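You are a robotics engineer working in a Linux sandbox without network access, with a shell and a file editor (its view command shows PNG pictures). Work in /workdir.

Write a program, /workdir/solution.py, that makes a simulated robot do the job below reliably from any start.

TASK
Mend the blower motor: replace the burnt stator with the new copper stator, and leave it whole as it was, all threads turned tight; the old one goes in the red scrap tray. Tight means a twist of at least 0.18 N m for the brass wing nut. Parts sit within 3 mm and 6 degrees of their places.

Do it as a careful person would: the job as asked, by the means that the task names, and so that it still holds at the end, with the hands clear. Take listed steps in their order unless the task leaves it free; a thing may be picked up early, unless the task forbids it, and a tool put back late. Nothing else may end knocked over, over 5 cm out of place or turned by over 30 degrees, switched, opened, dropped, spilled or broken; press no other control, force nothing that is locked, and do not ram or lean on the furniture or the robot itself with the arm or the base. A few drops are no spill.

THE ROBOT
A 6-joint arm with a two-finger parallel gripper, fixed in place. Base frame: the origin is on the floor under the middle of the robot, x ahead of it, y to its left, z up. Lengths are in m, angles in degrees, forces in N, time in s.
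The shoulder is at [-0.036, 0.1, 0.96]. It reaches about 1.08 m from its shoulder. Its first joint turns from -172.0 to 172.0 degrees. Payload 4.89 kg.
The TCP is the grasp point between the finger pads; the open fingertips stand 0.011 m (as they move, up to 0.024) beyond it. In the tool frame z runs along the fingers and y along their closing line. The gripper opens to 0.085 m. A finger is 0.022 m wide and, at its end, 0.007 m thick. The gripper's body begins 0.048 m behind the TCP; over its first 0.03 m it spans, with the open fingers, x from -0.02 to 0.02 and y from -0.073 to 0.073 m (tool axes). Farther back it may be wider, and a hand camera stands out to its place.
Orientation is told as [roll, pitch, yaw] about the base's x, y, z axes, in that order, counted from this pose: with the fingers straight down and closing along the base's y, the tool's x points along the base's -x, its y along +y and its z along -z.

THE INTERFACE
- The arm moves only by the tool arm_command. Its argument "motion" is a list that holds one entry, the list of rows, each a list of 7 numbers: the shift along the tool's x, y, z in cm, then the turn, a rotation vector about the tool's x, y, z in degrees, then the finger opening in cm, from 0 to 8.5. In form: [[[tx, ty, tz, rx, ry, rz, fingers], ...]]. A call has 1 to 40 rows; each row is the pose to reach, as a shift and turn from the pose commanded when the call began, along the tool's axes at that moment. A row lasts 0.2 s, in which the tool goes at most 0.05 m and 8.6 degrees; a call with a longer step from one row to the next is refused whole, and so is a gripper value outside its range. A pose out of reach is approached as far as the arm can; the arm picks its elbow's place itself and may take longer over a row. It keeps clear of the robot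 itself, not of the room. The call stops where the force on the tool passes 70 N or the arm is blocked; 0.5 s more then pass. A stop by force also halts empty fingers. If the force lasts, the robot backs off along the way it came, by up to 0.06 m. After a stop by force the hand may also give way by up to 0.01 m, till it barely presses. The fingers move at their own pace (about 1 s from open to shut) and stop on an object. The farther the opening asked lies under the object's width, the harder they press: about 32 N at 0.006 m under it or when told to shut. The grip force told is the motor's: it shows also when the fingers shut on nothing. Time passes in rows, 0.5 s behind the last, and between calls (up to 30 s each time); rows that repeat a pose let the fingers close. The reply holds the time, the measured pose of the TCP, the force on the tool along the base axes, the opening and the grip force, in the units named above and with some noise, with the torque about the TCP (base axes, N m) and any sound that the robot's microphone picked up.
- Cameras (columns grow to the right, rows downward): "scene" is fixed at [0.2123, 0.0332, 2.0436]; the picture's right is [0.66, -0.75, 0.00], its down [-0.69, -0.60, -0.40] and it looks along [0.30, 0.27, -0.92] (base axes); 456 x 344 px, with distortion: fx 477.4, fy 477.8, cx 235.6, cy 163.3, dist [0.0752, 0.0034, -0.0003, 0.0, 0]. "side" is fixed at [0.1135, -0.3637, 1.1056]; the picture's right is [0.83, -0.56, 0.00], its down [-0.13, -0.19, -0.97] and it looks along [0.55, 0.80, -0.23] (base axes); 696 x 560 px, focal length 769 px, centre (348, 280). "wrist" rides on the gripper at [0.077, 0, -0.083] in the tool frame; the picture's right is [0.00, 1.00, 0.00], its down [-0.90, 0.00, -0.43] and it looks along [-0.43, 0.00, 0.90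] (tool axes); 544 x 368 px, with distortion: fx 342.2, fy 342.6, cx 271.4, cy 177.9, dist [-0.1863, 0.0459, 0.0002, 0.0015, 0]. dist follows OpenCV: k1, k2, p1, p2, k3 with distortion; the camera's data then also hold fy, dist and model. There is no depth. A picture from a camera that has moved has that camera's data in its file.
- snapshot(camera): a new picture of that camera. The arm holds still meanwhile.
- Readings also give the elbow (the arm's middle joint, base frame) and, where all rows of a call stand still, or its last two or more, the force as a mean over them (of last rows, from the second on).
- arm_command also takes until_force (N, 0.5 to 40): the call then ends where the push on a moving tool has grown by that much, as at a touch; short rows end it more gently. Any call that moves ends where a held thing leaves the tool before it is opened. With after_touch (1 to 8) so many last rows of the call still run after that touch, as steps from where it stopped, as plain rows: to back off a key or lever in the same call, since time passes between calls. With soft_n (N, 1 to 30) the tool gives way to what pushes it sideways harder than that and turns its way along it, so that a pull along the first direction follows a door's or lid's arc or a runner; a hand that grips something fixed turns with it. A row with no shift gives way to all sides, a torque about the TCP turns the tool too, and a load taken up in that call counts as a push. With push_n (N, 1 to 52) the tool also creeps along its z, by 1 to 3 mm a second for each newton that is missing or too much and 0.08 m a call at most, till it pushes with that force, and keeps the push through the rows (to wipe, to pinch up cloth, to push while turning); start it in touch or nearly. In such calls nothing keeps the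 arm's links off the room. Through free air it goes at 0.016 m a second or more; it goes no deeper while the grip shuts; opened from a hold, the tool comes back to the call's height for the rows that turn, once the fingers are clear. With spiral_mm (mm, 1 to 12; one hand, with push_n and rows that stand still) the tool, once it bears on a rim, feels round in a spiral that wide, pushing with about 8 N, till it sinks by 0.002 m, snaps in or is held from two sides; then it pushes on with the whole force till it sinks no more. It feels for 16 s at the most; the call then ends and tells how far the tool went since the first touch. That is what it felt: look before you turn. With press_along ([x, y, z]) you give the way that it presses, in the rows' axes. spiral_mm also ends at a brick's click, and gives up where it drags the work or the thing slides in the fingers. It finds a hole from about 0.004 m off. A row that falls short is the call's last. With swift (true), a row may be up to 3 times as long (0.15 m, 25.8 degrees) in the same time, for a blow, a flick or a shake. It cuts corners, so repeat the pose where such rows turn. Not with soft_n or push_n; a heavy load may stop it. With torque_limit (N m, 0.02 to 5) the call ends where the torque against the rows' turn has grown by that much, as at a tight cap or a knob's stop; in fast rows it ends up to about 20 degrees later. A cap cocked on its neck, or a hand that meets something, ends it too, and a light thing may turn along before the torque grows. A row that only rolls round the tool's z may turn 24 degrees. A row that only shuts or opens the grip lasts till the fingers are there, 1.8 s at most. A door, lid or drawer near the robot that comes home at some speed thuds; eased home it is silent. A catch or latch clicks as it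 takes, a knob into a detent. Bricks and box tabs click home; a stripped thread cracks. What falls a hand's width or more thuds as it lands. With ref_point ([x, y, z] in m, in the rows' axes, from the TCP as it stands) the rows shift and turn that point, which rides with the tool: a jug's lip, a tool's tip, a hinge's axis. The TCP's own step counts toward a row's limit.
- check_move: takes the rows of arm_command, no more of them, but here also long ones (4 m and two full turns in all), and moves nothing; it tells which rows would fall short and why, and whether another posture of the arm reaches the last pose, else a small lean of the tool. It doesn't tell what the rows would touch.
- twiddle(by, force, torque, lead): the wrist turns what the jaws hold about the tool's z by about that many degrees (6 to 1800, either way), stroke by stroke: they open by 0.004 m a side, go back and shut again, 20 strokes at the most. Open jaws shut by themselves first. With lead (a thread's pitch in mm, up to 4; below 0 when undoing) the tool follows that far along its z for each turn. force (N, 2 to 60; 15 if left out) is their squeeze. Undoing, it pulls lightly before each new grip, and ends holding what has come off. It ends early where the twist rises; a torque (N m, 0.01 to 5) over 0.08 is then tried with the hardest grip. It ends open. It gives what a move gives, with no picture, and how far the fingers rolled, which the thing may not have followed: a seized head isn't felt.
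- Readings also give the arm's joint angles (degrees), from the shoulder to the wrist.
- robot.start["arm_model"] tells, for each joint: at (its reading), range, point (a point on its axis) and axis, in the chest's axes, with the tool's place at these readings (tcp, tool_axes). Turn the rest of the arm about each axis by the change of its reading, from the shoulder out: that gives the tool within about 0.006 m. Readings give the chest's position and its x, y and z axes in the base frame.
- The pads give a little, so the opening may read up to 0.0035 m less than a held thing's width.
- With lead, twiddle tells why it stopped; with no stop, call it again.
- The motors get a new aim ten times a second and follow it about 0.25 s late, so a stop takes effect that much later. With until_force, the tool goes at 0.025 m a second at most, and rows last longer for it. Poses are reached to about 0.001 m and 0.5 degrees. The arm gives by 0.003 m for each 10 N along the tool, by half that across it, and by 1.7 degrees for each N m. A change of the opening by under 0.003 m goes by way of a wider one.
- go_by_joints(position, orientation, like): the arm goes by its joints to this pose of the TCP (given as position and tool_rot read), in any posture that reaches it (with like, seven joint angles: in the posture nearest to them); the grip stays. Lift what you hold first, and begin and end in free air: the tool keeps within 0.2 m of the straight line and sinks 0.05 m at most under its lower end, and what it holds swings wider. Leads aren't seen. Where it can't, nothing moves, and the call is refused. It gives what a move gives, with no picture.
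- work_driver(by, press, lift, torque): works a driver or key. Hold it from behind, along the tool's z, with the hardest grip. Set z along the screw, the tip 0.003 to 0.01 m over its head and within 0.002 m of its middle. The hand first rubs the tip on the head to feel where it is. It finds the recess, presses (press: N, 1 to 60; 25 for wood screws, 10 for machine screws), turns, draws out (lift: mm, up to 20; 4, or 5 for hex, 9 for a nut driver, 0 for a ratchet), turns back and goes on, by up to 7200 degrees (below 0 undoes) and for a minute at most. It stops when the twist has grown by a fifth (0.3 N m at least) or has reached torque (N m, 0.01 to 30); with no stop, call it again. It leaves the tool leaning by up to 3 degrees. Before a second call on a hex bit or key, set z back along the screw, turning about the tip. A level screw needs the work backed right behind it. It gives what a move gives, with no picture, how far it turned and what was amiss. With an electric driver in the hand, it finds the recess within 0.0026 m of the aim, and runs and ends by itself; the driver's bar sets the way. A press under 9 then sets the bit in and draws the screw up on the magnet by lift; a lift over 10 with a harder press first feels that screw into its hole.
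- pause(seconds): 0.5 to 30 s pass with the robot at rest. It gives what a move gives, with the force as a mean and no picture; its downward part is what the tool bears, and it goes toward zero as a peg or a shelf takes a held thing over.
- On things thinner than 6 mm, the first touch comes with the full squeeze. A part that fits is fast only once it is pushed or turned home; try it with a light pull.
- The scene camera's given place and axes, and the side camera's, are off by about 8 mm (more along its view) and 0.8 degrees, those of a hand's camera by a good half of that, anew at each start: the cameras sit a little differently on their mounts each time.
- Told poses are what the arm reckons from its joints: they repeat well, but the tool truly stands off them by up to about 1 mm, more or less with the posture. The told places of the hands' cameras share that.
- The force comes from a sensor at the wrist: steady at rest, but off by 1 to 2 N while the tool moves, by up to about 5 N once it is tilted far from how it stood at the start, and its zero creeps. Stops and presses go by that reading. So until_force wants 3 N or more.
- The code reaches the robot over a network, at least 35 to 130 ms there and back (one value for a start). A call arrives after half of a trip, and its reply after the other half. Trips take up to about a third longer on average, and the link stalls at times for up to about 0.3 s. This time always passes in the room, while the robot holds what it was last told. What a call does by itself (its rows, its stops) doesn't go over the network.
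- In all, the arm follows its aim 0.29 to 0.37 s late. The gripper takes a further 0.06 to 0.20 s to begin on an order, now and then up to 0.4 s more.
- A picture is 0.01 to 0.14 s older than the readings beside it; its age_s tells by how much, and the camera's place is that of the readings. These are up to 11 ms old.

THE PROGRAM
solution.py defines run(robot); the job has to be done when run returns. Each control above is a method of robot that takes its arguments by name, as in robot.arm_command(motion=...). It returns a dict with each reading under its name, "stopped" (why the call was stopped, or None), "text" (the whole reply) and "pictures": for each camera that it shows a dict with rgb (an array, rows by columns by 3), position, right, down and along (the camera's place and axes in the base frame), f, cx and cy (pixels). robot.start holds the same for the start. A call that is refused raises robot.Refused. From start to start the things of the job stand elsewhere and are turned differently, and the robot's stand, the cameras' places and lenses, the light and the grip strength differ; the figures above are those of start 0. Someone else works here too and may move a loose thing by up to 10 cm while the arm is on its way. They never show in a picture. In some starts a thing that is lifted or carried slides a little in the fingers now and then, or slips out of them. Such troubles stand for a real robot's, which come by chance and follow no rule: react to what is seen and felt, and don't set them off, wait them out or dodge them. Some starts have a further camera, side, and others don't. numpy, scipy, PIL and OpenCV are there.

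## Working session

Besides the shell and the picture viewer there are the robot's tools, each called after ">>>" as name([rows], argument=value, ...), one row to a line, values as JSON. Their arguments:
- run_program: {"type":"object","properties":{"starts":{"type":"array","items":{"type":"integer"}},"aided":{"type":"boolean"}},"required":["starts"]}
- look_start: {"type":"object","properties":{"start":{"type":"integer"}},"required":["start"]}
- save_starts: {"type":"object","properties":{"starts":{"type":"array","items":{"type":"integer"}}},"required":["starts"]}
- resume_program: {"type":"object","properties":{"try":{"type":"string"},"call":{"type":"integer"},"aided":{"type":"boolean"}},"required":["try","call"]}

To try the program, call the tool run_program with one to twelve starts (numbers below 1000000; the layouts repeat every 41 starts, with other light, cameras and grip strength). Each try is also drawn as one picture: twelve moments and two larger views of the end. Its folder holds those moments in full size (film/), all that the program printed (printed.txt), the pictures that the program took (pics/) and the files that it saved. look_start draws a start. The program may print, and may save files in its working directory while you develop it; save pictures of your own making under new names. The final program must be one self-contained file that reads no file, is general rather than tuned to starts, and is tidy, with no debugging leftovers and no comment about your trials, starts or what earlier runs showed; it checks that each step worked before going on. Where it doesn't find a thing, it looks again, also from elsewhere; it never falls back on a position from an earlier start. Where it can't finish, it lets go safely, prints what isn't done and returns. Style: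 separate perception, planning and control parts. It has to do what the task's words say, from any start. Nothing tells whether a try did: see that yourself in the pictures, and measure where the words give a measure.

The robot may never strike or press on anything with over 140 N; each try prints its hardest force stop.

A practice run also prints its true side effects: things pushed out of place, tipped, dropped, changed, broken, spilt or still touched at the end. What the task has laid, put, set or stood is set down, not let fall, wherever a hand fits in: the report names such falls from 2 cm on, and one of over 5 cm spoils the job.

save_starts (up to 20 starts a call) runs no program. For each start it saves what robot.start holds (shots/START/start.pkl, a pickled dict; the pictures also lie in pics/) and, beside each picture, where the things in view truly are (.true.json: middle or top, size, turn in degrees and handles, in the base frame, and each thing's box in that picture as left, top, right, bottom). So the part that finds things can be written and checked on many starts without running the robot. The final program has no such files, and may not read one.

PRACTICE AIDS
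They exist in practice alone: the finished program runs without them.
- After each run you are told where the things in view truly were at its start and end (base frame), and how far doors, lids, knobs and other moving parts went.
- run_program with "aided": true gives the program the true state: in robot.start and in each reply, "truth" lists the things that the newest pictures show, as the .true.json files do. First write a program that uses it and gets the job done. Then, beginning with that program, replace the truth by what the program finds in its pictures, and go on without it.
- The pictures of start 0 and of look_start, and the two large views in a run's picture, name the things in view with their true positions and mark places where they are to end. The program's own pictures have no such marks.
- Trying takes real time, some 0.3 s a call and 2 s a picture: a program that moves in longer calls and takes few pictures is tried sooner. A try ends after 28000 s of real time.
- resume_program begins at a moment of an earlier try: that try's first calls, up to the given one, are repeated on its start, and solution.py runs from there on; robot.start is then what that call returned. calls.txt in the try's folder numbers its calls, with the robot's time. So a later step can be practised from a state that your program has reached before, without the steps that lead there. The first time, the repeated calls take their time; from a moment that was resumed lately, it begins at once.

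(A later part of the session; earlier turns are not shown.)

```bash
cd /workdir; cat src/p2*
```

```text
# ======================================================================================
# Perception: cameras, colours, and the poses of things from their outlines
# ======================================================================================

def sample(image, pixels):
    """Bilinear lookup at an array of pixel positions."""
    grid = np.asarray(pixels, np.float32)
    if not grid.size:
        return np.zeros(grid.shape[:-1] + image.shape[2:], image.dtype)
    flat = grid.reshape(-1, grid.shape[-2], 2) if grid.ndim > 1 else grid[None, None]
    values = cv2.remap(image, flat, None, cv2.INTER_LINEAR)
    return values.reshape(grid.shape[:-1] + image.shape[2:])


def ramp(values, zero, one):
    return np.clip((values - zero) / (one - zero), 0, 1)


OPPONENT = np.float32([[0.4, 1.0, 0.5], [0.4, -1.0, 0.5], [0.2, 0.0, -1.0]])


class Tones:
    """How well each pixel fits each material, judged against the bench's own colour."""

    def __init__(self, rgb, usable):
        logs = np.log(rgb + 6)
        red, blue, light = logs[..., 0] - logs[..., 1], logs[..., 2] - logs[..., 1], logs[..., 1]
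        tan = (usable > 0) & (abs(red - 0.15) < 0.14) & (abs(blue + 0.36) < 0.18) & (light > 4)
        base = [np.median(c[tan]) if tan.sum() > 500 else usual
                for c, usual in ((red, 0.14), (blue, -0.34), (light, 5))]
        red, blue, light = red - base[0], blue - base[1], light - base[2]
        self.light = light
        self.bench = (ramp(abs(red - 0.02), 0.16, 0.08) * ramp(abs(blue + 0.03), 0.2, 0.12)
                      * ramp(light, -1.3, -0.9))
        self.plate = ramp(red, -0.21, -0.28) * ramp(blue, 0.25, 0.33) * ramp(light, 0.4, 0.1)
        self.steel = (ramp(red, -0.27, -0.21) * ramp(red, 0, -0.06) * ramp(blue, 0.08, 0.17)
                      * ramp(light, -0.9, -0.5))
        self.brass = ramp(blue, -0.12, -0.28) * ramp(red, 0.36, 0.26)
        self.copper = ramp(red, 0.25, 0.42) * ramp(blue, 0, -0.14)
        self.red = ramp(red, 0.35, 0.55) * ramp(blue, -0.08, 0.06)
        self.burnt = (ramp(light, -0.6, -0.95) * ramp(red, -0.27, -0.19) * ramp(red, 0.22, 0.1)
                      * ramp(blue, -0.08, 0.05))


class View:
    """A picture with its camera; `mount` corrects the camera's told place and axes."""

    def __init__(self, picture, mount=np.zeros(6), hand=None):
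        self.rgb = np.ascontiguousarray(picture["rgb"])
        self.focal = np.array([picture["f"], picture.get("fy", picture["f"])])
        self.centre = np.array([picture["cx"], picture["cy"]])
        self.distortion = np.array(picture.get("dist", np.zeros(5)), float)
        axes = np.array([picture["right"], picture["down"], picture["along"]]).T
        self.told = Pose(picture["position"], Rotation.from_matrix(axes).as_matrix())
        self.pose = self.mounted(mount)
        self.hand = hand
        self.open = np.ones(self.rgb.shape[:2], np.float32)
        self.open[[0, 1, -2, -1]] = self.open[:, [0, 1, -2, -1]] = 0
        if hand is not None:
            fingers = Body(Shape(hand.shape.solids[:6]), hand.pose)
            self.open *= 1 - cv2.dilate(self.silhouette(fingers), np.ones((5, 5)))
        self.smooth = cv2.GaussianBlur(self.rgb.astype(np.float32), (0, 0), 0.7)
        self.contrast = self.smooth @ OPPONENT
        self.tones = Tones(self.smooth, self.open)

    def mounted(self, mount):
        return self.told @ Pose(mount[:3], turn(mount[3:]))

    def project(self, points, pose=None):
        local = (pose or self.pose).local(points)
        depth = np.maximum(local[..., 2], 1e-3)
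        x, y = np.clip(local[..., 0] / depth, -1.4, 1.4), np.clip(local[..., 1] / depth, -1.4, 1.4)
        k1, k2, p1, p2, k3 = self.distortion
        r = x * x + y * y
        gain = 1 + r * (k1 + r * (k2 + r * k3))
        bent = np.stack([x * gain + 2 * p1 * x * y + p2 * (r + 2 * x * x),
                         y * gain + 2 * p2 * x * y + p1 * (r + 2 * y * y)], axis=-1)
        return bent * self.focal + self.centre

    def rays(self, pixels):
        bent = ((np.asarray(pixels, float) - self.centre) / self.focal).reshape(-1, 1, 2)
        flat = cv2.undistortPointsIter(bent, np.eye(3), self.distortion, None, None, (1, 12, 0))
        return unit(np.c_[flat[:, 0], np.ones(len(flat))]) @ self.pose.R.T

    def on_level(self, pixels, z):
        rays = self.rays(pixels)
        return self.pose.p + rays * ((z - self.pose.p[2]) / np.minimum(rays[:, 2], -1e-3))[:, None]

    def scale(self, point):
        """Pixels per metre at a point."""
        return self.focal[0] / np.linalg.norm(point - self.pose.p)

    def silhouette(self, body):
        mask = np.zeros(self.rgb.shape[:2], np.uint8)
        for solid in body.shape.solids:
            pixels = self.project(body.pose @ np.vstack([solid.corners, solid.edges[:, :3]]))
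            cv2.fillConvexPoly(mask, cv2.convexHull(np.int32(pixels * 8)), 1, shift=3)
        return mask


def depth(view, rays, bodies):
    """How far each ray goes before it meets one of the bodies."""
    nearest = np.full(len(rays), np.inf)
    for body in bodies:
        offset = body.middle - view.pose.p
        if len(rays) and (offset @ offset - (rays @ offset) ** 2).min() < body.shape.radius ** 2:
            nearest = np.minimum(nearest, body.hits(view.pose.p, rays).min(axis=0))
    return nearest


def visible_outline(view, body, others=()):
    """The body's edge points in sight (own frame), and the edges' normals in the picture."""
    outline = body.shape.outline(body.pose.local(view.pose.p))
    outline = outline[sample(view.open, view.project(body.pose @ outline[:, :3])) > 0.5]
    rays = body.pose @ outline[:, :3] - view.pose.p
    outline = outline[depth(view, unit(rays), [body, *others]) > np.linalg.norm(rays, axis=1) - 5e-4]
    points = outline[:, :3]
    along = unit(view.project(body.pose @ (points + 0.0003 * outline[:, 3:]))
                 - view.project(body.pose @ points))
    return points, np.c_[-along[:, 1], along[:, 0]]


def edge_offsets(view, pixels, normals, reach):
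    """For each outline pixel: how far along its normal the best edge lies, and its weight."""
    span = math.ceil(2 * reach) + 3
    steps = np.arange(-span, span + 1) / 2
    profile = sample(view.contrast, pixels[:, None] + normals[:, None] * steps[:, None])
    slope = np.linalg.norm(profile[:, 2:] - profile[:, :-2], axis=-1)
    slope /= profile[..., 0].mean(axis=1, keepdims=True) + 30
    left, middle, right = slope[:, :-2], slope[:, 1:-1], slope[:, 2:]
    steps = steps[2:-2]
    strength = middle ** 2 / (middle ** 2 + 0.05 ** 2) * ((middle >= left) & (middle > right))
    best = np.argmax(np.sqrt(middle) * strength * np.exp(-(steps / reach) ** 2), axis=1)
    pick = np.arange(len(pixels)), best
    curve = np.minimum(left[pick] - 2 * middle[pick] + right[pick], -1e-6)
    return steps[best] + np.clip((left[pick] - right[pick]) / curve / 4, -0.5, 0.5), strength[pick]


def slack(across, up, tilt, yaw):
    """The expected errors of a pose: three shifts and three turns."""
    return np.array([across, across, up, tilt, tilt, yaw])


MOUNT_SLACK = slack(0.005, 0.008, 0.5, 0.5)


def align(views, body, errors, others=(), reach=0.003, mount=None, axes=np.eye(3)):
    """Moves a body, within its expected errors, until its outline lies on the pictures' edges.

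    With `mount`, the camera's mounting is fitted too.
    Returns the pose, the share of the outline that found an edge, and the mounting.
    """
    scales = np.r_[errors, [] if mount is None else MOUNT_SLACK]
    state = np.zeros(len(scales))

    def unpack(values):
        values = values * scales
        pose = body.moved(axes @ values[:3], axes @ values[3:6])
        return pose, None if mount is None else mount + values[6:]

    def pixels_at(values, outlines):
        pose, fitted = unpack(values)
        return [view.project(pose @ points, None if fitted is None else view.mounted(fitted))
                for view, (points, _) in zip(views, outlines)]

    share = 0.0
    for stage, fraction in enumerate((1, 0.7, 0.5, 0.3, 0.2, 0.1)):
        pose, fitted = unpack(state)
        if fitted is not None:
            for view in views:
                view.pose = view.mounted(fitted)
        if stage % 2 == 0:
            outlines = [visible_outline(view, Body(body.shape, pose), others) for view in views]
        normals = np.vstack([normal for _, normal in outlines])
        if len(normals) < 12:
            return pose, 0.0, fitted
        pixels = pixels_at(state, outlines)
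        reaches = [max(1.5, fraction * reach * view.scale(pose.p)) for view in views]
        found = [edge_offsets(view, at, normal, limit)
                 for view, at, (_, normal), limit in zip(views, pixels, outlines, reaches) if len(at)]
        offsets, weights = (np.concatenate(part) for part in zip(*found))
        origin = np.vstack(pixels)
        slopes = np.array([np.sum((np.vstack(pixels_at(state + step, outlines)) - origin) * normals, 1)
                           for step in np.eye(len(state)) * 0.01]).T / 0.01
        change = np.zeros(len(state))
        for _ in range(4):
            misses = offsets - slopes @ change
            trust = 0.25 * weights / (1 + (misses / (0.4 * np.mean(reaches))) ** 2)
            change = np.linalg.solve((slopes.T * trust) @ slopes + np.eye(len(state)),
                                     (slopes.T * trust) @ offsets - state)
        state = state + change
        share = float(np.mean(weights * (abs(offsets - slopes @ change) < 1)))
    pose, fitted = unpack(state)
    return pose, share, fitted


def level_grid(centre, half, cell):
    steps = np.arange(-half, half + cell / 2, cell)
    xs, ys = np.meshgrid(centre[0] + steps, centre[1] + steps)
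    return np.stack([xs, ys, np.full_like(xs, centre[2])], axis=-1)


def ring_mean(image, inner, outer):
    """The mean over a ring round each pixel; radii in pixels."""
    r = np.hypot(*np.mgrid[-int(outer):int(outer) + 1, -int(outer):int(outer) + 1])
    kernel = ((r >= inner) & (r <= outer)).astype(np.float32)
    return cv2.filter2D(image, -1, kernel / kernel.sum(), borderType=cv2.BORDER_CONSTANT)


def peaks(score, spacing, floor, most):
    """Rows and columns of the highest local maxima."""
    size = 2 * int(spacing) + 1
    rows, columns = np.nonzero((score >= cv2.dilate(score, np.ones((size, size)))) & (score > floor))
    order = np.argsort(-score[rows, columns])[:most]
    return rows[order], columns[order]


def motor_hints(view, bench_z, cell=0.006):
    """Places where a steel drum stands on a blue plate on the bench, likeliest first."""
    grid = level_grid((0, 0, bench_z), 1.15, cell)
    low, high = view.project(grid), view.project(grid + NUT_SEAT * Z)
    plate = ring_mean(sample(view.tones.plate * view.open, low), 0.045 / cell, 0.08 / cell)
    steel = ring_mean(sample(view.tones.steel * view.open, high), 0, 0.038 / cell)
    bench = ring_mean(sample(view.tones.bench * view.open, low), 0.1 / cell, 0.15 / cell)
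    return grid[peaks(np.minimum(plate, 0.45) * steel * bench ** 2, 0.08 / cell, 0.015, 3)]


def vent_rings(view, centre, half):
    """Poses of a shield whose ring of vents is seen near a point, the fullest ring first."""
    cell = VENT_RADIUS / 5
    pixels = view.project(level_grid(centre, half, cell))
    light = sample(view.tones.light, pixels)
    darkness = ring_mean(light, 6.5, 8.5) - ring_mean(light, 0, 3.5)
    darkness *= ring_mean(sample(view.tones.steel * view.open, pixels), 7, 9) > 0.4
    rows, columns = peaks(darkness, 5, 0.35, 40)
    dots, rings = np.c_[columns, rows] * cell, {}
    gaps = np.linalg.norm(dots[:, None] - dots, axis=-1)
    spacing = np.linalg.norm(VENTS[1] - VENTS[0])
    for b in range(len(dots)):
        for a, c in itertools.permutations(np.nonzero(abs(gaps[b] / spacing - 1) < 0.4)[0], 2):
            first, second = dots[b] - dots[a], dots[c] - dots[b]
            if not 22 < wrap(heading(second) - heading(first)) < 72:
                continue
            pairs = {0: a, 1: b, 2: c}
            for k in (3, 7, 4, 6, 5):
                plane = np.c_[VENTS[:, :2], np.ones(8)]
                affine = np.linalg.lstsq(plane[list(pairs)], dots[list(pairs.values())], rcond=None)[0]
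                misses = np.linalg.norm(dots - plane[k] @ affine, axis=1)
                if misses.min() < 0.2 * spacing and misses.argmin() not in pairs.values():
                    pairs[k] = misses.argmin()
            if len(pairs) >= 5:
                rings[frozenset(pairs.values())] = pairs
    poses = []
    for pairs in sorted(rings.values(), key=len, reverse=True)[:4]:
        chosen = list(pairs.values())
        rays = view.rays(pixels[rows[chosen], columns[chosen]]) @ view.pose.R
        _, turns, shifts, _ = cv2.solvePnPGeneric(
            VENTS[list(pairs)] * (1, 1, 0), rays[:, :2] / rays[:, 2:], np.eye(3), None,
            flags=cv2.SOLVEPNP_IPPE)
        poses += [view.pose @ Pose(shift.ravel(), cv2.Rodrigues(vector)[0]) @ Pose(-SHIELD_FACE * Z)
                  for vector, shift in zip(turns, shifts) if np.isfinite(vector).all()]
    return poses


def find_motor(view, hint):
    """The closed motor near a hint, with its x axis to the robot's right; None if not seen."""
    rim = np.array([(x, y, PLATE_TOP) for x in np.linspace(-0.072, 0.072, 9)
                    for y in np.linspace(-0.052, 0.052, 7)])
    best, best_share = None, 0.4
    for ring in vent_rings(view, hint + NUT_SEAT * Z, 0.15):
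        origin = ring @ (SHIELD_FACE * Z) - NUT_SEAT * Z
        poses = [Pose.standing(origin, ring.yaw + 45 * k) for k in range(4)]
        blue = [sample(view.tones.plate, view.project(pose @ rim)).mean() for pose in poses]
        if ring.tilt > 15 or max(blue) < 0.25:
            continue
        body = Body(CLOSED_MOTOR, poses[np.argmax(blue)])
        pose, share, _ = align([view], body, slack(0.006, 0.01, 1, 3), reach=0.004)
        if share > best_share:
            best, best_share = pose, share
    if best is not None and best.R[:, 1] @ best.p < 0:
        best = best.turned(180 * Z)
    return best


def calibrate(sightings, height=None):
    """The motor's pose and the hand camera's mounting, from (view, motor as seen there) pairs."""
    marks = np.vstack([VENTS + SHIELD_SEAT * Z, SCREWS])
    first = Pose.standing(sightings[-1][1].p, sightings[-1][1].yaw)
    free = np.array([1, 1, height is None])
    if height is not None:
        first.p[2] = height

    def pose_of(values):
        return first.shifted(values[6:9] * free / 100).turned(values[9] * Z)

    def misses(values):
        points = pose_of(values) @ marks
        return np.concatenate([values[:6] / 2, values[8:9] / 100] + [
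            np.ravel(view.project(points, view.mounted(values[:6] * MOUNT_SLACK))
                     - view.project(seen @ marks, view.told)) for view, seen in sightings])

    values = least_squares(misses, np.zeros(10), loss="soft_l1").x
    motor, _, mount = align([view for view, _ in sightings], Body(CLOSED_MOTOR, pose_of(values)),
                            slack(0.005, 0.005 * free[2], 0, 2), reach=0.0012,
                            mount=values[:6] * MOUNT_SLACK)
    return motor, mount


def bare_bench(view):
    """Where a picture shows nothing but the bench's top."""
    light = view.tones.light
    flat = cv2.dilate(light, np.ones((3, 3))) - cv2.erode(light, np.ones((3, 3))) < 0.16
    return np.float32((view.tones.bench * view.open > 0.5) & flat)


class Patch:
    """The part of a picture round a point, sampled coarsely, for comparing with a model."""

    def __init__(self, view, kind, point, others, margin):
        self.view, self.kind = view, kind
        scale = view.scale(point) * 1.15
        self.step = max(1.0, kind.shape.radius * scale / 20)
        self.border = math.ceil(margin * scale / self.step)
        half = math.ceil(kind.shape.radius * scale / self.step) + self.border
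        offsets = np.arange(-half, half + 1) * self.step
        pixels = view.project(point) + np.stack(np.meshgrid(offsets, offsets), axis=-1)
        rays = view.rays(pixels)
        front = depth(view, rays, others).reshape(pixels.shape[:2])
        inner = slice(self.border, len(offsets) - self.border)
        self.rays = rays.reshape(*front.shape, 3)[inner, inner]
        self.seen = sample(view.open, pixels) * (front > np.linalg.norm(point - view.pose.p) - 0.004)
        self.tone = sample(getattr(view.tones, kind.tone), pixels) * self.seen
        self.unexplained = self.tone * np.isinf(front)

    def match(self, body):
        """The ray to the body's middle where its colour overlaps best, and that overlap (0 to 1)."""
        hits = body.hits(self.view.pose.p, self.rays.reshape(-1, 3))
        whole = np.isfinite(hits.min(axis=0))
        tinted = whole & np.isin(hits.argmin(axis=0), self.kind.tinted)
        whole, model = (np.float32(mask).reshape(self.rays.shape[:2]) for mask in (whole, tinted))
        beside = cv2.dilate(whole, np.ones((9, 9))) - model
        shared, area, excess = (
            cv2.matchTemplate(np.float32(image), mask, cv2.TM_CCORR)
            for image, mask in ((self.tone, model), (self.seen, model), (self.unexplained, beside)))
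        overlap = shared / (np.maximum(area, 0.5 * model.sum()) + excess + 1)
        row, column = np.unravel_index(overlap.argmax(), overlap.shape)
        pixel = self.view.project(body.middle) + (np.array([column, row]) - self.border) * self.step
        return self.view.rays(pixel)[0], float(overlap.max())


@dataclass
class Sighting:
    """A fitted pose, with the shares of the thing's colour and outline that were found there."""
    pose: Pose
    overlap: float
    edges: float

    @property
    def score(self):
        return self.overlap + self.edges + 0.08 * (self.pose.tilt < 0.1)

    @property
    def plausible(self):
        return self.overlap > 0.35 and self.overlap + self.edges > 0.85


def judge(views, kind, pose, others, errors, reach=0.002, axes=np.eye(3)):
    """Fits a pose to the pictures' edges and tells how well it agrees."""
    pose, edges, _ = align(views, Body(kind.shape, pose), errors, others, reach, axes=axes)
    body = Body(kind.shape, pose)
    overlaps = [Patch(view, kind, body.middle, others, 0).match(body)[1] for view in views]
    return Sighting(pose, float(np.mean(overlaps)), edges)


def has_moved(view, kind, body, others):
    """Whether a picture shows a thing's colour elsewhere than expected, or not at all."""
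    radius = kind.shape.radius
    ray, overlap = Patch(view, kind, body.middle, others, 0.6 * radius).match(body)
    miss = np.linalg.norm(np.cross(ray, body.middle - view.pose.p))
    return overlap < 0.3 or miss > 0.002 + 0.1 * radius


def crossing(views, rays, height):
    """The point nearest to a ray from each view (for one view: at a height), and the worst miss."""
    across = [np.eye(3) - np.outer(ray, ray) for ray in rays]
    pull = 1e-4 * np.outer(Z, Z)
    point = np.linalg.solve(sum(across) + pull,
                            sum(a @ view.pose.p for a, view in zip(across, views)) + height * pull @ Z)
    return point, max(np.linalg.norm(a @ (point - view.pose.p)) for a, view in zip(across, views))


def rough_poses(views, kind, point, others):
    """For each way that a thing may lie near a point: how well its colour matches, and its pose."""
    shape = kind.shape
    patches = [Patch(view, kind, point, others, 0.6 * shape.radius) for view in views]

    def matched(R):
        body = Body(shape, Pose(point - R @ shape.middle, R))
        rays, overlaps = zip(*(patch.match(body) for patch in patches))
        middle, miss = crossing(views, rays, 2 * point[2] - body.bottom - shape.middle[2])
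        return np.mean(overlaps) - miss / shape.radius, body.pose.shifted(middle - point)

    for tilt, spin in [(0, 0), *itertools.product(kind.tilts, kind.spins)]:
        attitude = turn(tilt * X) @ turn(spin * Z)
        yaws = np.arange(0, 360 if tilt else kind.period or 1, 15)
        yield max((matched(turn(yaw * Z) @ attitude) for yaw in yaws), key=lambda match: match[0])


def fine_pose(views, kind, pose, others, level):
    """Fits a rough pose; one that is nearly upright is made so, and stood on the bench if near it."""
    radius = kind.shape.radius
    reach, yaw = min(0.12 * radius, 0.005), 8 * bool(kind.period)
    tilt = 6 if kind.tilts and (pose.tilt > 1 or len(views) > 1) else 0
    errors = slack(0.002, 0.001 * len(views), tilt, yaw or tilt)
    seen = judge(views, kind, pose, others, errors, reach)
    if radius * math.radians(seen.pose.tilt) > 0.0022:
        return seen
    body = Body(kind.shape, seen.pose)
    pose = body.moved(0 * Z, swing(seen.pose.axis, Z))
    on_bench = abs(pose.p[2] - level) < 0.002
    return judge(views, kind, pose.raised((level - pose.p[2]) * on_bench), others,
                 slack(0.001, 0 if on_bench else 0.001, 0, yaw), reach / 2)


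def identify(views, kind, point, others, level):
    """The likeliest pose of a thing whose middle lies near a point."""
    upright, *tilted = rough_poses(views, kind, point, others)
    tilted.sort(key=lambda match: -match[0])
    return max((fine_pose(views, kind, pose, others, level)
                for _, pose in [upright, *tilted[:2 * len(views)]]), key=lambda seen: seen.score)


def colour_hints(view, kind, bench, others, most=3):
    """Pixels where a patch of the kind's colour lies over the bench."""
    level = bench.level + kind.shape.middle[2]
    cell = kind.shape.radius / 6
    grid = level_grid(np.r_[view.on_level(view.centre, level)[0, :2], level], 0.42, cell)
    pixels = view.project(grid)
    tone = sample(getattr(view.tones, kind.tone) * view.open, pixels) * bench.covers(grid)
    rays = unit(grid[tone > 0.1] - view.pose.p)
    twins = [body for body in others if body.shape is kind.shape]
    tone[tone > 0.1] *= np.isinf(depth(view, rays, twins))
    return pixels[peaks(ring_mean(tone, 0, 5), 5, 0.05, most)]


def find(view, kind, bench, others):
    """The sightings of a kind of thing anywhere in a picture, the best first."""
    sightings = []
    for pixel in colour_hints(view, kind, bench, others):
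        points = [view.on_level(pixel, support + kind.shape.middle[2])[0]
                  for support in bench.supports(view, pixel, others)]
        sightings.append(max((identify([view], kind, point, others, bench.level) for point in points),
                             key=lambda seen: seen.score))
    return sorted((seen for seen in sightings if seen.overlap > 0.25), key=lambda seen: -seen.score)


def coil_phase(views, pose):
    """By how much a stator's eight coils are turned against its pose."""
    rim, wave = circle(0.0298, 0.0355)[:, :3], 0
    for view in views:
        copper = sample(view.tones.copper, view.project(pose @ rim))
        ripple = copper - uniform_filter1d(copper, len(rim) // 8, mode="wrap")
        far_side = np.maximum(0, -rim[:, :2] @ unit(pose.local(view.pose.p)[:2]))
        wave += np.sum(far_side * ripple * np.exp(8j * np.arctan2(rim[:, 1], rim[:, 0])))
    return math.degrees(np.angle(wave)) / 8
```

```bash
cd /workdir; cat src/p3*
```

```text
# ======================================================================================
# Planning: reach, clearance, grasps, parking places and paths
# ======================================================================================

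FINGERS_DOWN = np.diag([-1.0, 1.0, -1.0])
ROLL_LIMIT = 165


def hand_pose(p, yaw, lean=(0, 0, 0)):
    """Fingers down, with the camera on the side opposite to `yaw`; then leant over."""
    return Pose(p, turn(lean) @ turn(yaw * Z) @ FINGERS_DOWN)


def tips_at(point, yaw, width, lean=(0, 0, 0)):
    """The hand's pose with its fingertips, shut on a width, at a point."""
    return hand_pose(point, yaw, lean).backed(fingertip(width))


def lean_and_yaw(hand):
    lean = swing(-Z, hand.axis)
    return lean, heading(-(turn(-lean) @ hand.R)[:, 0])


def read_pose(reply):
    axes = Rotation.from_euler("xyz", reply["tool_rot"], degrees=True).as_matrix()
    return Pose(reply["position"], axes @ FINGERS_DOWN)


class Kinematics:
    """The arm's geometry, read from its model."""

    def __init__(self, start):
        model = start["arm_model"]
        point, axis = np.array(model["point"]), np.array(model["axis"])
        tcp = np.array(model["tcp"])

        def between(a, b):
            return np.linalg.norm(np.cross(point[b] - point[a], unit(axis[a])))

        self.base = np.r_[point[0, :2], point[1, 2]] + start["chest position"]
        self.span = between(1, 3) + between(3, 4)
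        self.sideways = (point[6] - point[0]) @ axis[1]
        self.wrist = between(6, 5)
        self.tool = abs((tcp - point[5]) @ axis[6])
        self.camera = read_pose(start).inverse @ View(start["pictures"]["wrist"]).pose

    def swivel(self, p):
        """The first joint's angle with the wrist over a point."""
        offset = p - self.base
        return heading(offset) - math.degrees(
            math.asin(min(1, self.sideways / max(math.hypot(*offset[:2]), 1e-6))))

    def posture(self, hand):
        """Spare reach, the last joint's angle, and the middles of the wrist's housings."""
        third = hand.p - self.tool * hand.axis
        across = towards(self.swivel(third) + 90)
        back = unit(np.cross(across, hand.axis))
        second = third + self.wrist * back
        first = second - self.sideways * across
        roll = math.degrees(math.atan2(np.cross(back, hand.R[:, 0]) @ hand.axis, back @ hand.R[:, 0]))
        return self.span - np.linalg.norm(first - self.base), roll, np.array([first, second, third])

    def reaches(self, hand, spare=0.002):
        left, roll, _ = self.posture(hand)
        return spare <= left < 0.5 and abs(roll) <= ROLL_LIMIT

    def outward(self, p):
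        return unit((p - self.base) * (1, 1, 0))

    def within_reach(self, hand, spare=0.004):
        """The pose, drawn in towards the robot as far as its reach demands."""
        for _ in range(4):
            lack = spare - self.posture(hand)[0]
            if lack > 0:
                hand = hand.shifted(-1.05 * lack * self.outward(hand.p))
        return hand

    def viewpoint(self, target, distance, yaw=0.0, pitch=0.0):
        """A pose that has the hand camera look at a point; `yaw` counts from the way out to it."""
        yaw += heading(self.outward(target))
        hand = hand_pose((0, 0, 0), yaw, pitch * towards(yaw + 90))
        return self.within_reach(hand.shifted(target - hand @ self.camera @ (distance * Z)))

    def lean_to_reach(self, hand):
        """The least outward lean of the fingers that brings a pose within reach."""
        lack = max(0.0, 0.001 - self.posture(hand)[0])
        return np.cross(self.outward(hand.p), Z) * math.degrees(lack / (self.tool + 0.03))

    def path(self, start, goal, pace, turn_pace=8.0):
        """Rows from one pose to another, eased at both ends; the wrist keeps off its stop."""
        (lean_a, yaw_a), (lean_b, yaw_b) = lean_and_yaw(start), lean_and_yaw(goal)
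        swivel_a, swivel_b = (self.swivel(pose.p - self.tool * pose.axis) for pose in (start, goal))
        roll = wrap(swivel_b - swivel_a) + wrap(yaw_b - swivel_b) - wrap(yaw_a - swivel_a)
        length = max(np.linalg.norm(goal.p - start.p) / pace,
                     (abs(roll) + np.linalg.norm(lean_b - lean_a)) / turn_pace)
        count = math.ceil(length + 1.2) if length > 0.7 else 1
        speeds = np.minimum(1, 0.4 * np.minimum(np.arange(count) + 1, np.arange(count, 0, -1)))
        while speeds.sum() < length:
            speeds = np.insert(speeds, len(speeds) // 2, 1)
        return [hand_pose(start.p + s * (goal.p - start.p), yaw_a + s * roll,
                          lean_a + s * (lean_b - lean_a)) for s in np.cumsum(speeds) / speeds.sum()]


@lru_cache(maxsize=None)
def skin(shape):
    """Points on a shape's edges, a few millimetres apart."""
    points = np.vstack([np.vstack([solid.corners, solid.edges[:, :3]]) for solid in shape.solids])
    return points[np.unique(np.round(points / 0.004), axis=0, return_index=True)[1]]


def gap(first, second, enough=0.03):
    """The least distance between two bodies, if it is under `enough`."""
    least = enough
    for a, b in ((first, second), (second, first)):
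        points = a.pose @ skin(a.shape)
        points = points[np.linalg.norm(points - b.middle, axis=1) < b.shape.radius + enough]
        if len(points):
            least = min(least, b.distance(points).min())
    return least


@dataclass
class Grasp:
    """The hand's pose in a part's frame, the width it holds and its opening before."""
    hand: Pose
    width: float
    opening: float
    awkwardness: float = 0.0


def lean_limit(hand):
    """How far the fingers may lean near the bench: less if that brings the camera down."""
    return 40 if hand.R[2, 0] < 0 else 55


def grasps_from_above(height, width, opening, step):
    return [Grasp(tips_at(height * Z, yaw, width), width, opening) for yaw in range(0, 360, step)]


def grasps_round(height, width, opening, yaws, depths, offsets=(0,), most=180):
    """Grasps from all round level lines through a part's axis.

    The fingertips pass the line by one of the depths, the first being best. A grasp is
    awkward as far as the hand cannot lean enough to stand the part upright with it.
    """
    grasps = []
    for yaw, lean, (rank, passed), offset in itertools.product(
            yaws, range(-most, most + 1, 15), enumerate(depths), offsets):
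        hand = (hand_pose(height * Z, yaw, lean * towards(yaw + 90))
                @ Pose((offset, 0, passed - fingertip(width))))
        short = max(0, abs(lean) - lean_limit(hand))
        grasps.append(Grasp(hand, width, opening, 2 + short / 8 + 0.4 * (rank + bool(offset))))
    return grasps


WING_GRASPS = grasps_from_above(NUT_HUB + 0.001, WING_THICKNESS, 0.02, 180)
BOSS_GRASPS = grasps_from_above(SHIELD_FACE + 0.002, BOSS_WIDTH, 0.045, 15)
CORE_GRASPS = grasps_from_above(CORE_TOP - 0.0065, CORE_WIDTH, WIDEST, 15)
COIL_GRASPS = grasps_from_above(CORE_TOP + 0.002, COIL_WIDTH, 0.078, 15)
STATOR_GRASPS = (grasps_round(STATOR_HEIGHT / 2, CORE_WIDTH, WIDEST, range(0, 360, 15), (0.008,), most=135)
                 + [replace(grasp, awkwardness=3) for grasp in COIL_GRASPS])

# A part can be put in its place with a fitting grasp; a moving grasp only gets it to a better spot.
FITTING_GRASPS = {WING_NUT: WING_GRASPS, END_SHIELD: BOSS_GRASPS, NEW_STATOR: CORE_GRASPS,
                  OLD_STATOR: CORE_GRASPS + COIL_GRASPS}
MOVING_GRASPS = {
    WING_NUT: grasps_round(0.012, WING_SPAN - 0.0015, 0.042, (90, 270), (0.005, 0.002), (0, -0.007, 0.007))
    + grasps_round(0.0135, WING_THICKNESS, 0.016, (0, 180), (0.002, 0, -0.002), most=45),
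    END_SHIELD: grasps_round(0.035, BOSS_WIDTH, 0.04, range(0, 360, 15), (0.004, 0.001), most=45)
    + grasps_round(SHIELD_FACE / 2, SHIELD_WIDTH, WIDEST,
                   [yaw for yaw in range(0, 360, 15) if abs(wrap(yaw, 180)) <= 60], (0.008,)),
    NEW_STATOR: STATOR_GRASPS, OLD_STATOR: STATOR_GRASPS}

TRAVEL_HEIGHT = 0.046
OVER_SHAFT = SHAFT_TOP + 0.01
LEAFLET = Shape([Slab([(0.148, 0), (0.32, 0), (0.32, 0.27), (0.265, 0.27)], Y, Z, -0.23, 0.23)])


class Workplace:
    """What is known of the bench and of the things on it."""

    CELL = 0.005

    def __init__(self, kinematics, motor):
        self.kinematics, self.motor = kinematics, motor
        self.bodies = {"base": Body(BASE, motor), "leaflet": Body(LEAFLET, motor)}
        self.grid = level_grid(motor.p, 0.45, self.CELL)
        self.bare = np.zeros(self.grid.shape[:2], bool)
        self.seated, self.last_seen = set(), {}
        for name in (*NUTS, "end shield", "old stator"):
            self.note_seated(name)

    @property
    def level(self):
        return self.motor.p[2]

    def seat(self, name):
        """A part's place on the motor."""
        if name in NUTS:
            return self.motor @ Pose((NUTS[name] * STUD_SPACING, 0, NUT_SEAT))
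        return self.motor.raised(SHIELD_SEAT if name == "end shield" else STATOR_SEAT)

    def note(self, name, pose):
        """Notes a thing's pose; of two that look alike, the one nearer to what it was before."""
        before = self.last_seen.get(name)
        if before and KINDS[name].period and before.pose.R[:, 0] @ pose.R[:, 0] < 0:
            pose = pose @ Pose.standing((0, 0, 0), 180)
        self.bodies[name] = self.last_seen[name] = Body(KINDS[name].shape, pose)

    def note_seated(self, name):
        self.note(name, self.seat(name))
        self.seated.add(name)

    def note_motor(self, motor):
        self.motor = motor
        self.grid[..., 2] = self.level
        self.bodies.update(base=Body(BASE, motor), leaflet=Body(LEAFLET, motor))
        for name in list(self.seated):
            self.note_seated(name)

    def forget(self, name):
        self.bodies.pop(name, None)
        self.seated.discard(name)

    def stands_on_bench(self, name):
        body = self.bodies[name]
        return body.pose.tilt < 0.1 and abs(body.bottom - self.level) < 0.002

    def is_on_stud(self, name):
        pose, seat = self.bodies[name].pose, self.seat(name)
        return pose.tilt < 10 and apart(pose.p, seat.p) < 0.003 and abs(pose.p[2] - seat.p[2]) < 0.008

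    def is_in_tray(self, name):
        body = self.bodies[name]
        local = self.bodies["tray"].pose.local(body.pose @ body.shape.corners)
        return abs(local[:, :2]).max() < TRAY_HALF and local[:, 2].min() < TRAY_FLOOR + 0.004

    def is_over_shaft(self, body):
        return apart(body.middle, self.motor.p) < 0.03 and body.bottom > self.level + 0.03

    def note_bare_bench(self, view):
        self.bare |= sample(bare_bench(view), view.project(self.grid)) > 0.5

    def covers(self, points):
        """Whether points lie over the bench in front of the leaflet."""
        local = self.motor.local(points)
        return (abs(local[..., 0]) < 0.42) & (local[..., 1] > -0.2) & (local[..., 1] < 0.17)

    def supports(self, view, pixel, others):
        """The heights at which a thing seen at a pixel may rest."""
        rays = view.rays(pixel)
        hit = view.pose.p[2] + rays[0, 2] * depth(view, rays, others)[0]
        return [self.level, hit] if 0.002 < hit - self.level < SHAFT_TOP else [self.level]

    def others(self, *names):
        return [body for name, body in self.bodies.items() if name not in names]

    def clearance(self, hand, opening, without=(), load=None):
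        """The least gap from the hand and its load to other things; below 0 on a collision."""
        body = Body(hand_shape(round(opening, 3)), hand)
        housings = self.kinematics.posture(hand)[2]
        floor = min((hand @ body.shape.corners)[:, 2].min(), housings[:, 2].min() - 0.08)
        if floor < self.level + 0.001:
            return floor - self.level - 0.001
        movers = [body] + ([Body(load.shape, hand @ load.pose)] if load else [])
        return min(min(other.distance(housings).min() - 0.07, *(gap(m, other) for m in movers))
                   for other in self.others(*without))

    def clear_way(self, start, goal, opening, without=(), load=None, margin=0.005):
        rows = self.kinematics.path(start, goal, 0.012, 12)
        return all(self.kinematics.reaches(row, -0.001) and
                   self.clearance(row, opening, without, load) >= margin for row in rows)

    def route(self, start, goal, opening, without=(), load=None):
        """The lowest clear way found from one pose to another, as a list of poses, or None."""
        line = [start] + self.kinematics.path(start, goal, 0.005, 2)
        margin = min(0.008, *(self.clearance(end, opening, without, load) - 0.001
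                              for end in (start, goal)))
        ways = [[]]
        for lift in (0, 0.02, 0.045, 0.075, 0.11, 0.15):
            height = max(start.p[2], goal.p[2]) + lift
            for shares in ([0.5], [0.25], [0.75], [0], [1], [0, 0.6], [0.4, 1], [0, 1]):
                stops = [line[round(share * (len(line) - 1))] for share in shares]
                ways.append([self.kinematics.within_reach(stop.raised(height - stop.p[2]), 0.001)
                             for stop in stops])
        for way in ways:
            poses = [start, *way, goal]
            if all(self.clear_way(a, b, opening, without, load, margin)
                   for a, b in zip(poses, poses[1:])):
                return poses[1:]
        return None

    def way_over_the_top(self, start, goal):
        height = max(start.p[2], goal.p[2], self.level + 0.22)
        return [self.kinematics.within_reach(end.raised(height - end.p[2]))
                for end in (start, goal)] + [goal]

    def viewpoint(self, target, distance, yaw=0.0, pitch=0.0):
        """A pose to look at a point from; farther off or turned if the hand needs the room."""
        for more in np.arange(0, 0.3, 0.03):
            for aside in (0, 30, -30, 60, -60):
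                hand = self.kinematics.viewpoint(target, distance + more, yaw + aside, pitch)
                if self.kinematics.reaches(hand) and self.clearance(hand, WIDEST) > 0.015:
                    return hand
        return self.kinematics.viewpoint(self.motor.p, 0.42)

    def close_views(self, name):
        """Two poses from which the camera sees as much as it can of a thing, from different sides."""
        body, options = self.bodies[name], []
        for yaw in (45, -45, 0, 90, -90, 135, -135):
            hand = self.viewpoint(body.middle, 0.16 + 1.2 * body.shape.radius, yaw)
            eye = (hand @ self.kinematics.camera).p
            rays = body.pose @ skin(body.shape) - eye
            blocked = np.min([other.hits(eye, unit(rays)).min(axis=0) for other in self.others(name)], 0)
            hidden = np.mean(blocked < np.linalg.norm(rays, axis=1) - 0.004)
            options.append((hidden + abs(abs(yaw) - 45) / 900, unit(body.middle - eye), hand))
        first, second = min(itertools.combinations(options, 2), key=lambda pair: (
            pair[0][0] + pair[1][0] + 3 * max(0.0, 0.5 - np.linalg.norm(pair[0][1] - pair[1][1]))))
        return first[2], second[2]

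    def search_views(self, name):
        """Targets, distances and sides to look from for a thing that is not where it was."""
        if name in self.last_seen:
            yield self.last_seen[name].middle * (1, 1, 0) + (self.level + 0.02) * Z, 0.33, 0
        for yaw in (0, 70, -70):
            for x, y in ((0, -0.02), (0.18, -0.04), (-0.16, -0.04)):
                yield self.motor @ (x, y, 0.02), 0.34, yaw

    def hover(self, hand, body):
        """The pose from which the hand comes straight in to a grasp."""
        height = max(self.level + TRAVEL_HEIGHT, body.top) + 0.008 - (hand.p + 0.012 * hand.axis)[2]
        return hand.backed(height / max(-hand.axis[2], 0.6))

    def choose_grasp(self, name, grasps):
        """The handiest grasp that the arm reaches and that leaves room round the hand, or None."""
        body, options = self.bodies[name], []
        for grasp in grasps:
            hand = body.pose @ grasp.hand
            lean = 180 - hand.tilt
            if lean < 60 and self.kinematics.reaches(hand):
                roll = abs(self.kinematics.posture(hand)[1])
                options.append((grasp.awkwardness + lean / 40 + roll / 120, grasp, hand))
        best, least = None, np.inf
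        for cost, grasp, hand in sorted(options, key=lambda option: option[0]):
            if cost >= least:
                break
            hover = self.hover(hand, body)
            if (self.kinematics.reaches(hover, 0)
                    and gap(Body(hand_shape(round(grasp.width + 0.003, 3)), hand), body) > 0.0003):
                room = min(self.clearance(end, grasp.opening, [name]) for end in (hand, hover))
                cost += 200 * max(0.0, 0.008 - room)
                if room > 0 and cost < least:
                    best, least = grasp, cost
        return best

    def open_spots(self, radius, without=()):
        """Points with bare bench all round, and how far that reaches."""
        room = cv2.distanceTransform(np.uint8(self.bare), cv2.DIST_L2, 5)[::2, ::2] * self.CELL
        spots, room = self.grid[::2, ::2][room > radius], room[room > radius]
        for body in self.others(*without):
            room = np.minimum(room, body.distance(spots + 0.006 * Z))
        return spots[room > radius], room[room > radius]

    def parking_place(self, load, opening, hand):
        """The hand's pose for standing its load as upright as it can, near by and out of the way."""
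        radius = np.linalg.norm(load.shape.corners[:, :2], axis=1).max()
        spots, room = self.open_spots(radius + 0.012)
        cost = apart(spots, hand @ load.middle) + 2 * np.maximum(0, radius + 0.045 - room)
        cost += 2 * np.maximum(0, self.motor.local(spots)[:, 1])
        for name in {"tray", "new stator"} & (self.bodies.keys() - self.seated):
            way = self.bodies[name].pose.p - self.motor.p
            share = np.clip((spots - self.motor.p) @ way / (way @ way), 0, 1)
            cost += np.maximum(0, radius + 0.07 - apart(spots, self.motor.p + np.outer(share, way)))
        lean, yaw = lean_and_yaw(load.pose.inverse)
        lean = unit(lean) * min(np.linalg.norm(lean), lean_limit(load.pose.inverse))
        down = hand_pose((0, 0, 0), yaw, lean).turned((lean_and_yaw(hand)[1] - yaw) * Z)
        part = Body(load.shape, down @ load.pose)
        lowest = min(part.bottom, Body(hand_shape(opening), down).bottom - 0.0012)
        down = down.shifted(-np.r_[part.middle[:2], lowest])
        for spot in spots[np.argsort(cost)]:
            for yaw in sorted(range(-180, 180, 30), key=abs):
                goal = Pose.standing(spot, yaw) @ down
                if (all(self.kinematics.reaches(pose, 0.004) for pose in (goal, goal.backed(0.08)))
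                        and self.kinematics.reaches(hand_pose(spot + 0.1 * Z, heading(spot)), 0.012)
                        and self.clearance(goal, opening) > 0.012):
                    return goal
        return None

    def placing(self, load, places, opening, without=()):
        """The hand's pose that puts its load at the handiest of several places, or None."""
        def cost(hand):
            room = min(0.008, self.clearance(hand, opening, without))
            return abs(self.kinematics.posture(hand)[1]) / 90 - 150 * room if room > 0 else np.inf

        hands = [place @ load.pose.inverse for place in places]
        hands = [hand for hand in hands if self.kinematics.reaches(hand) and cost(hand) < np.inf]
        return min(hands, key=cost, default=None)
```

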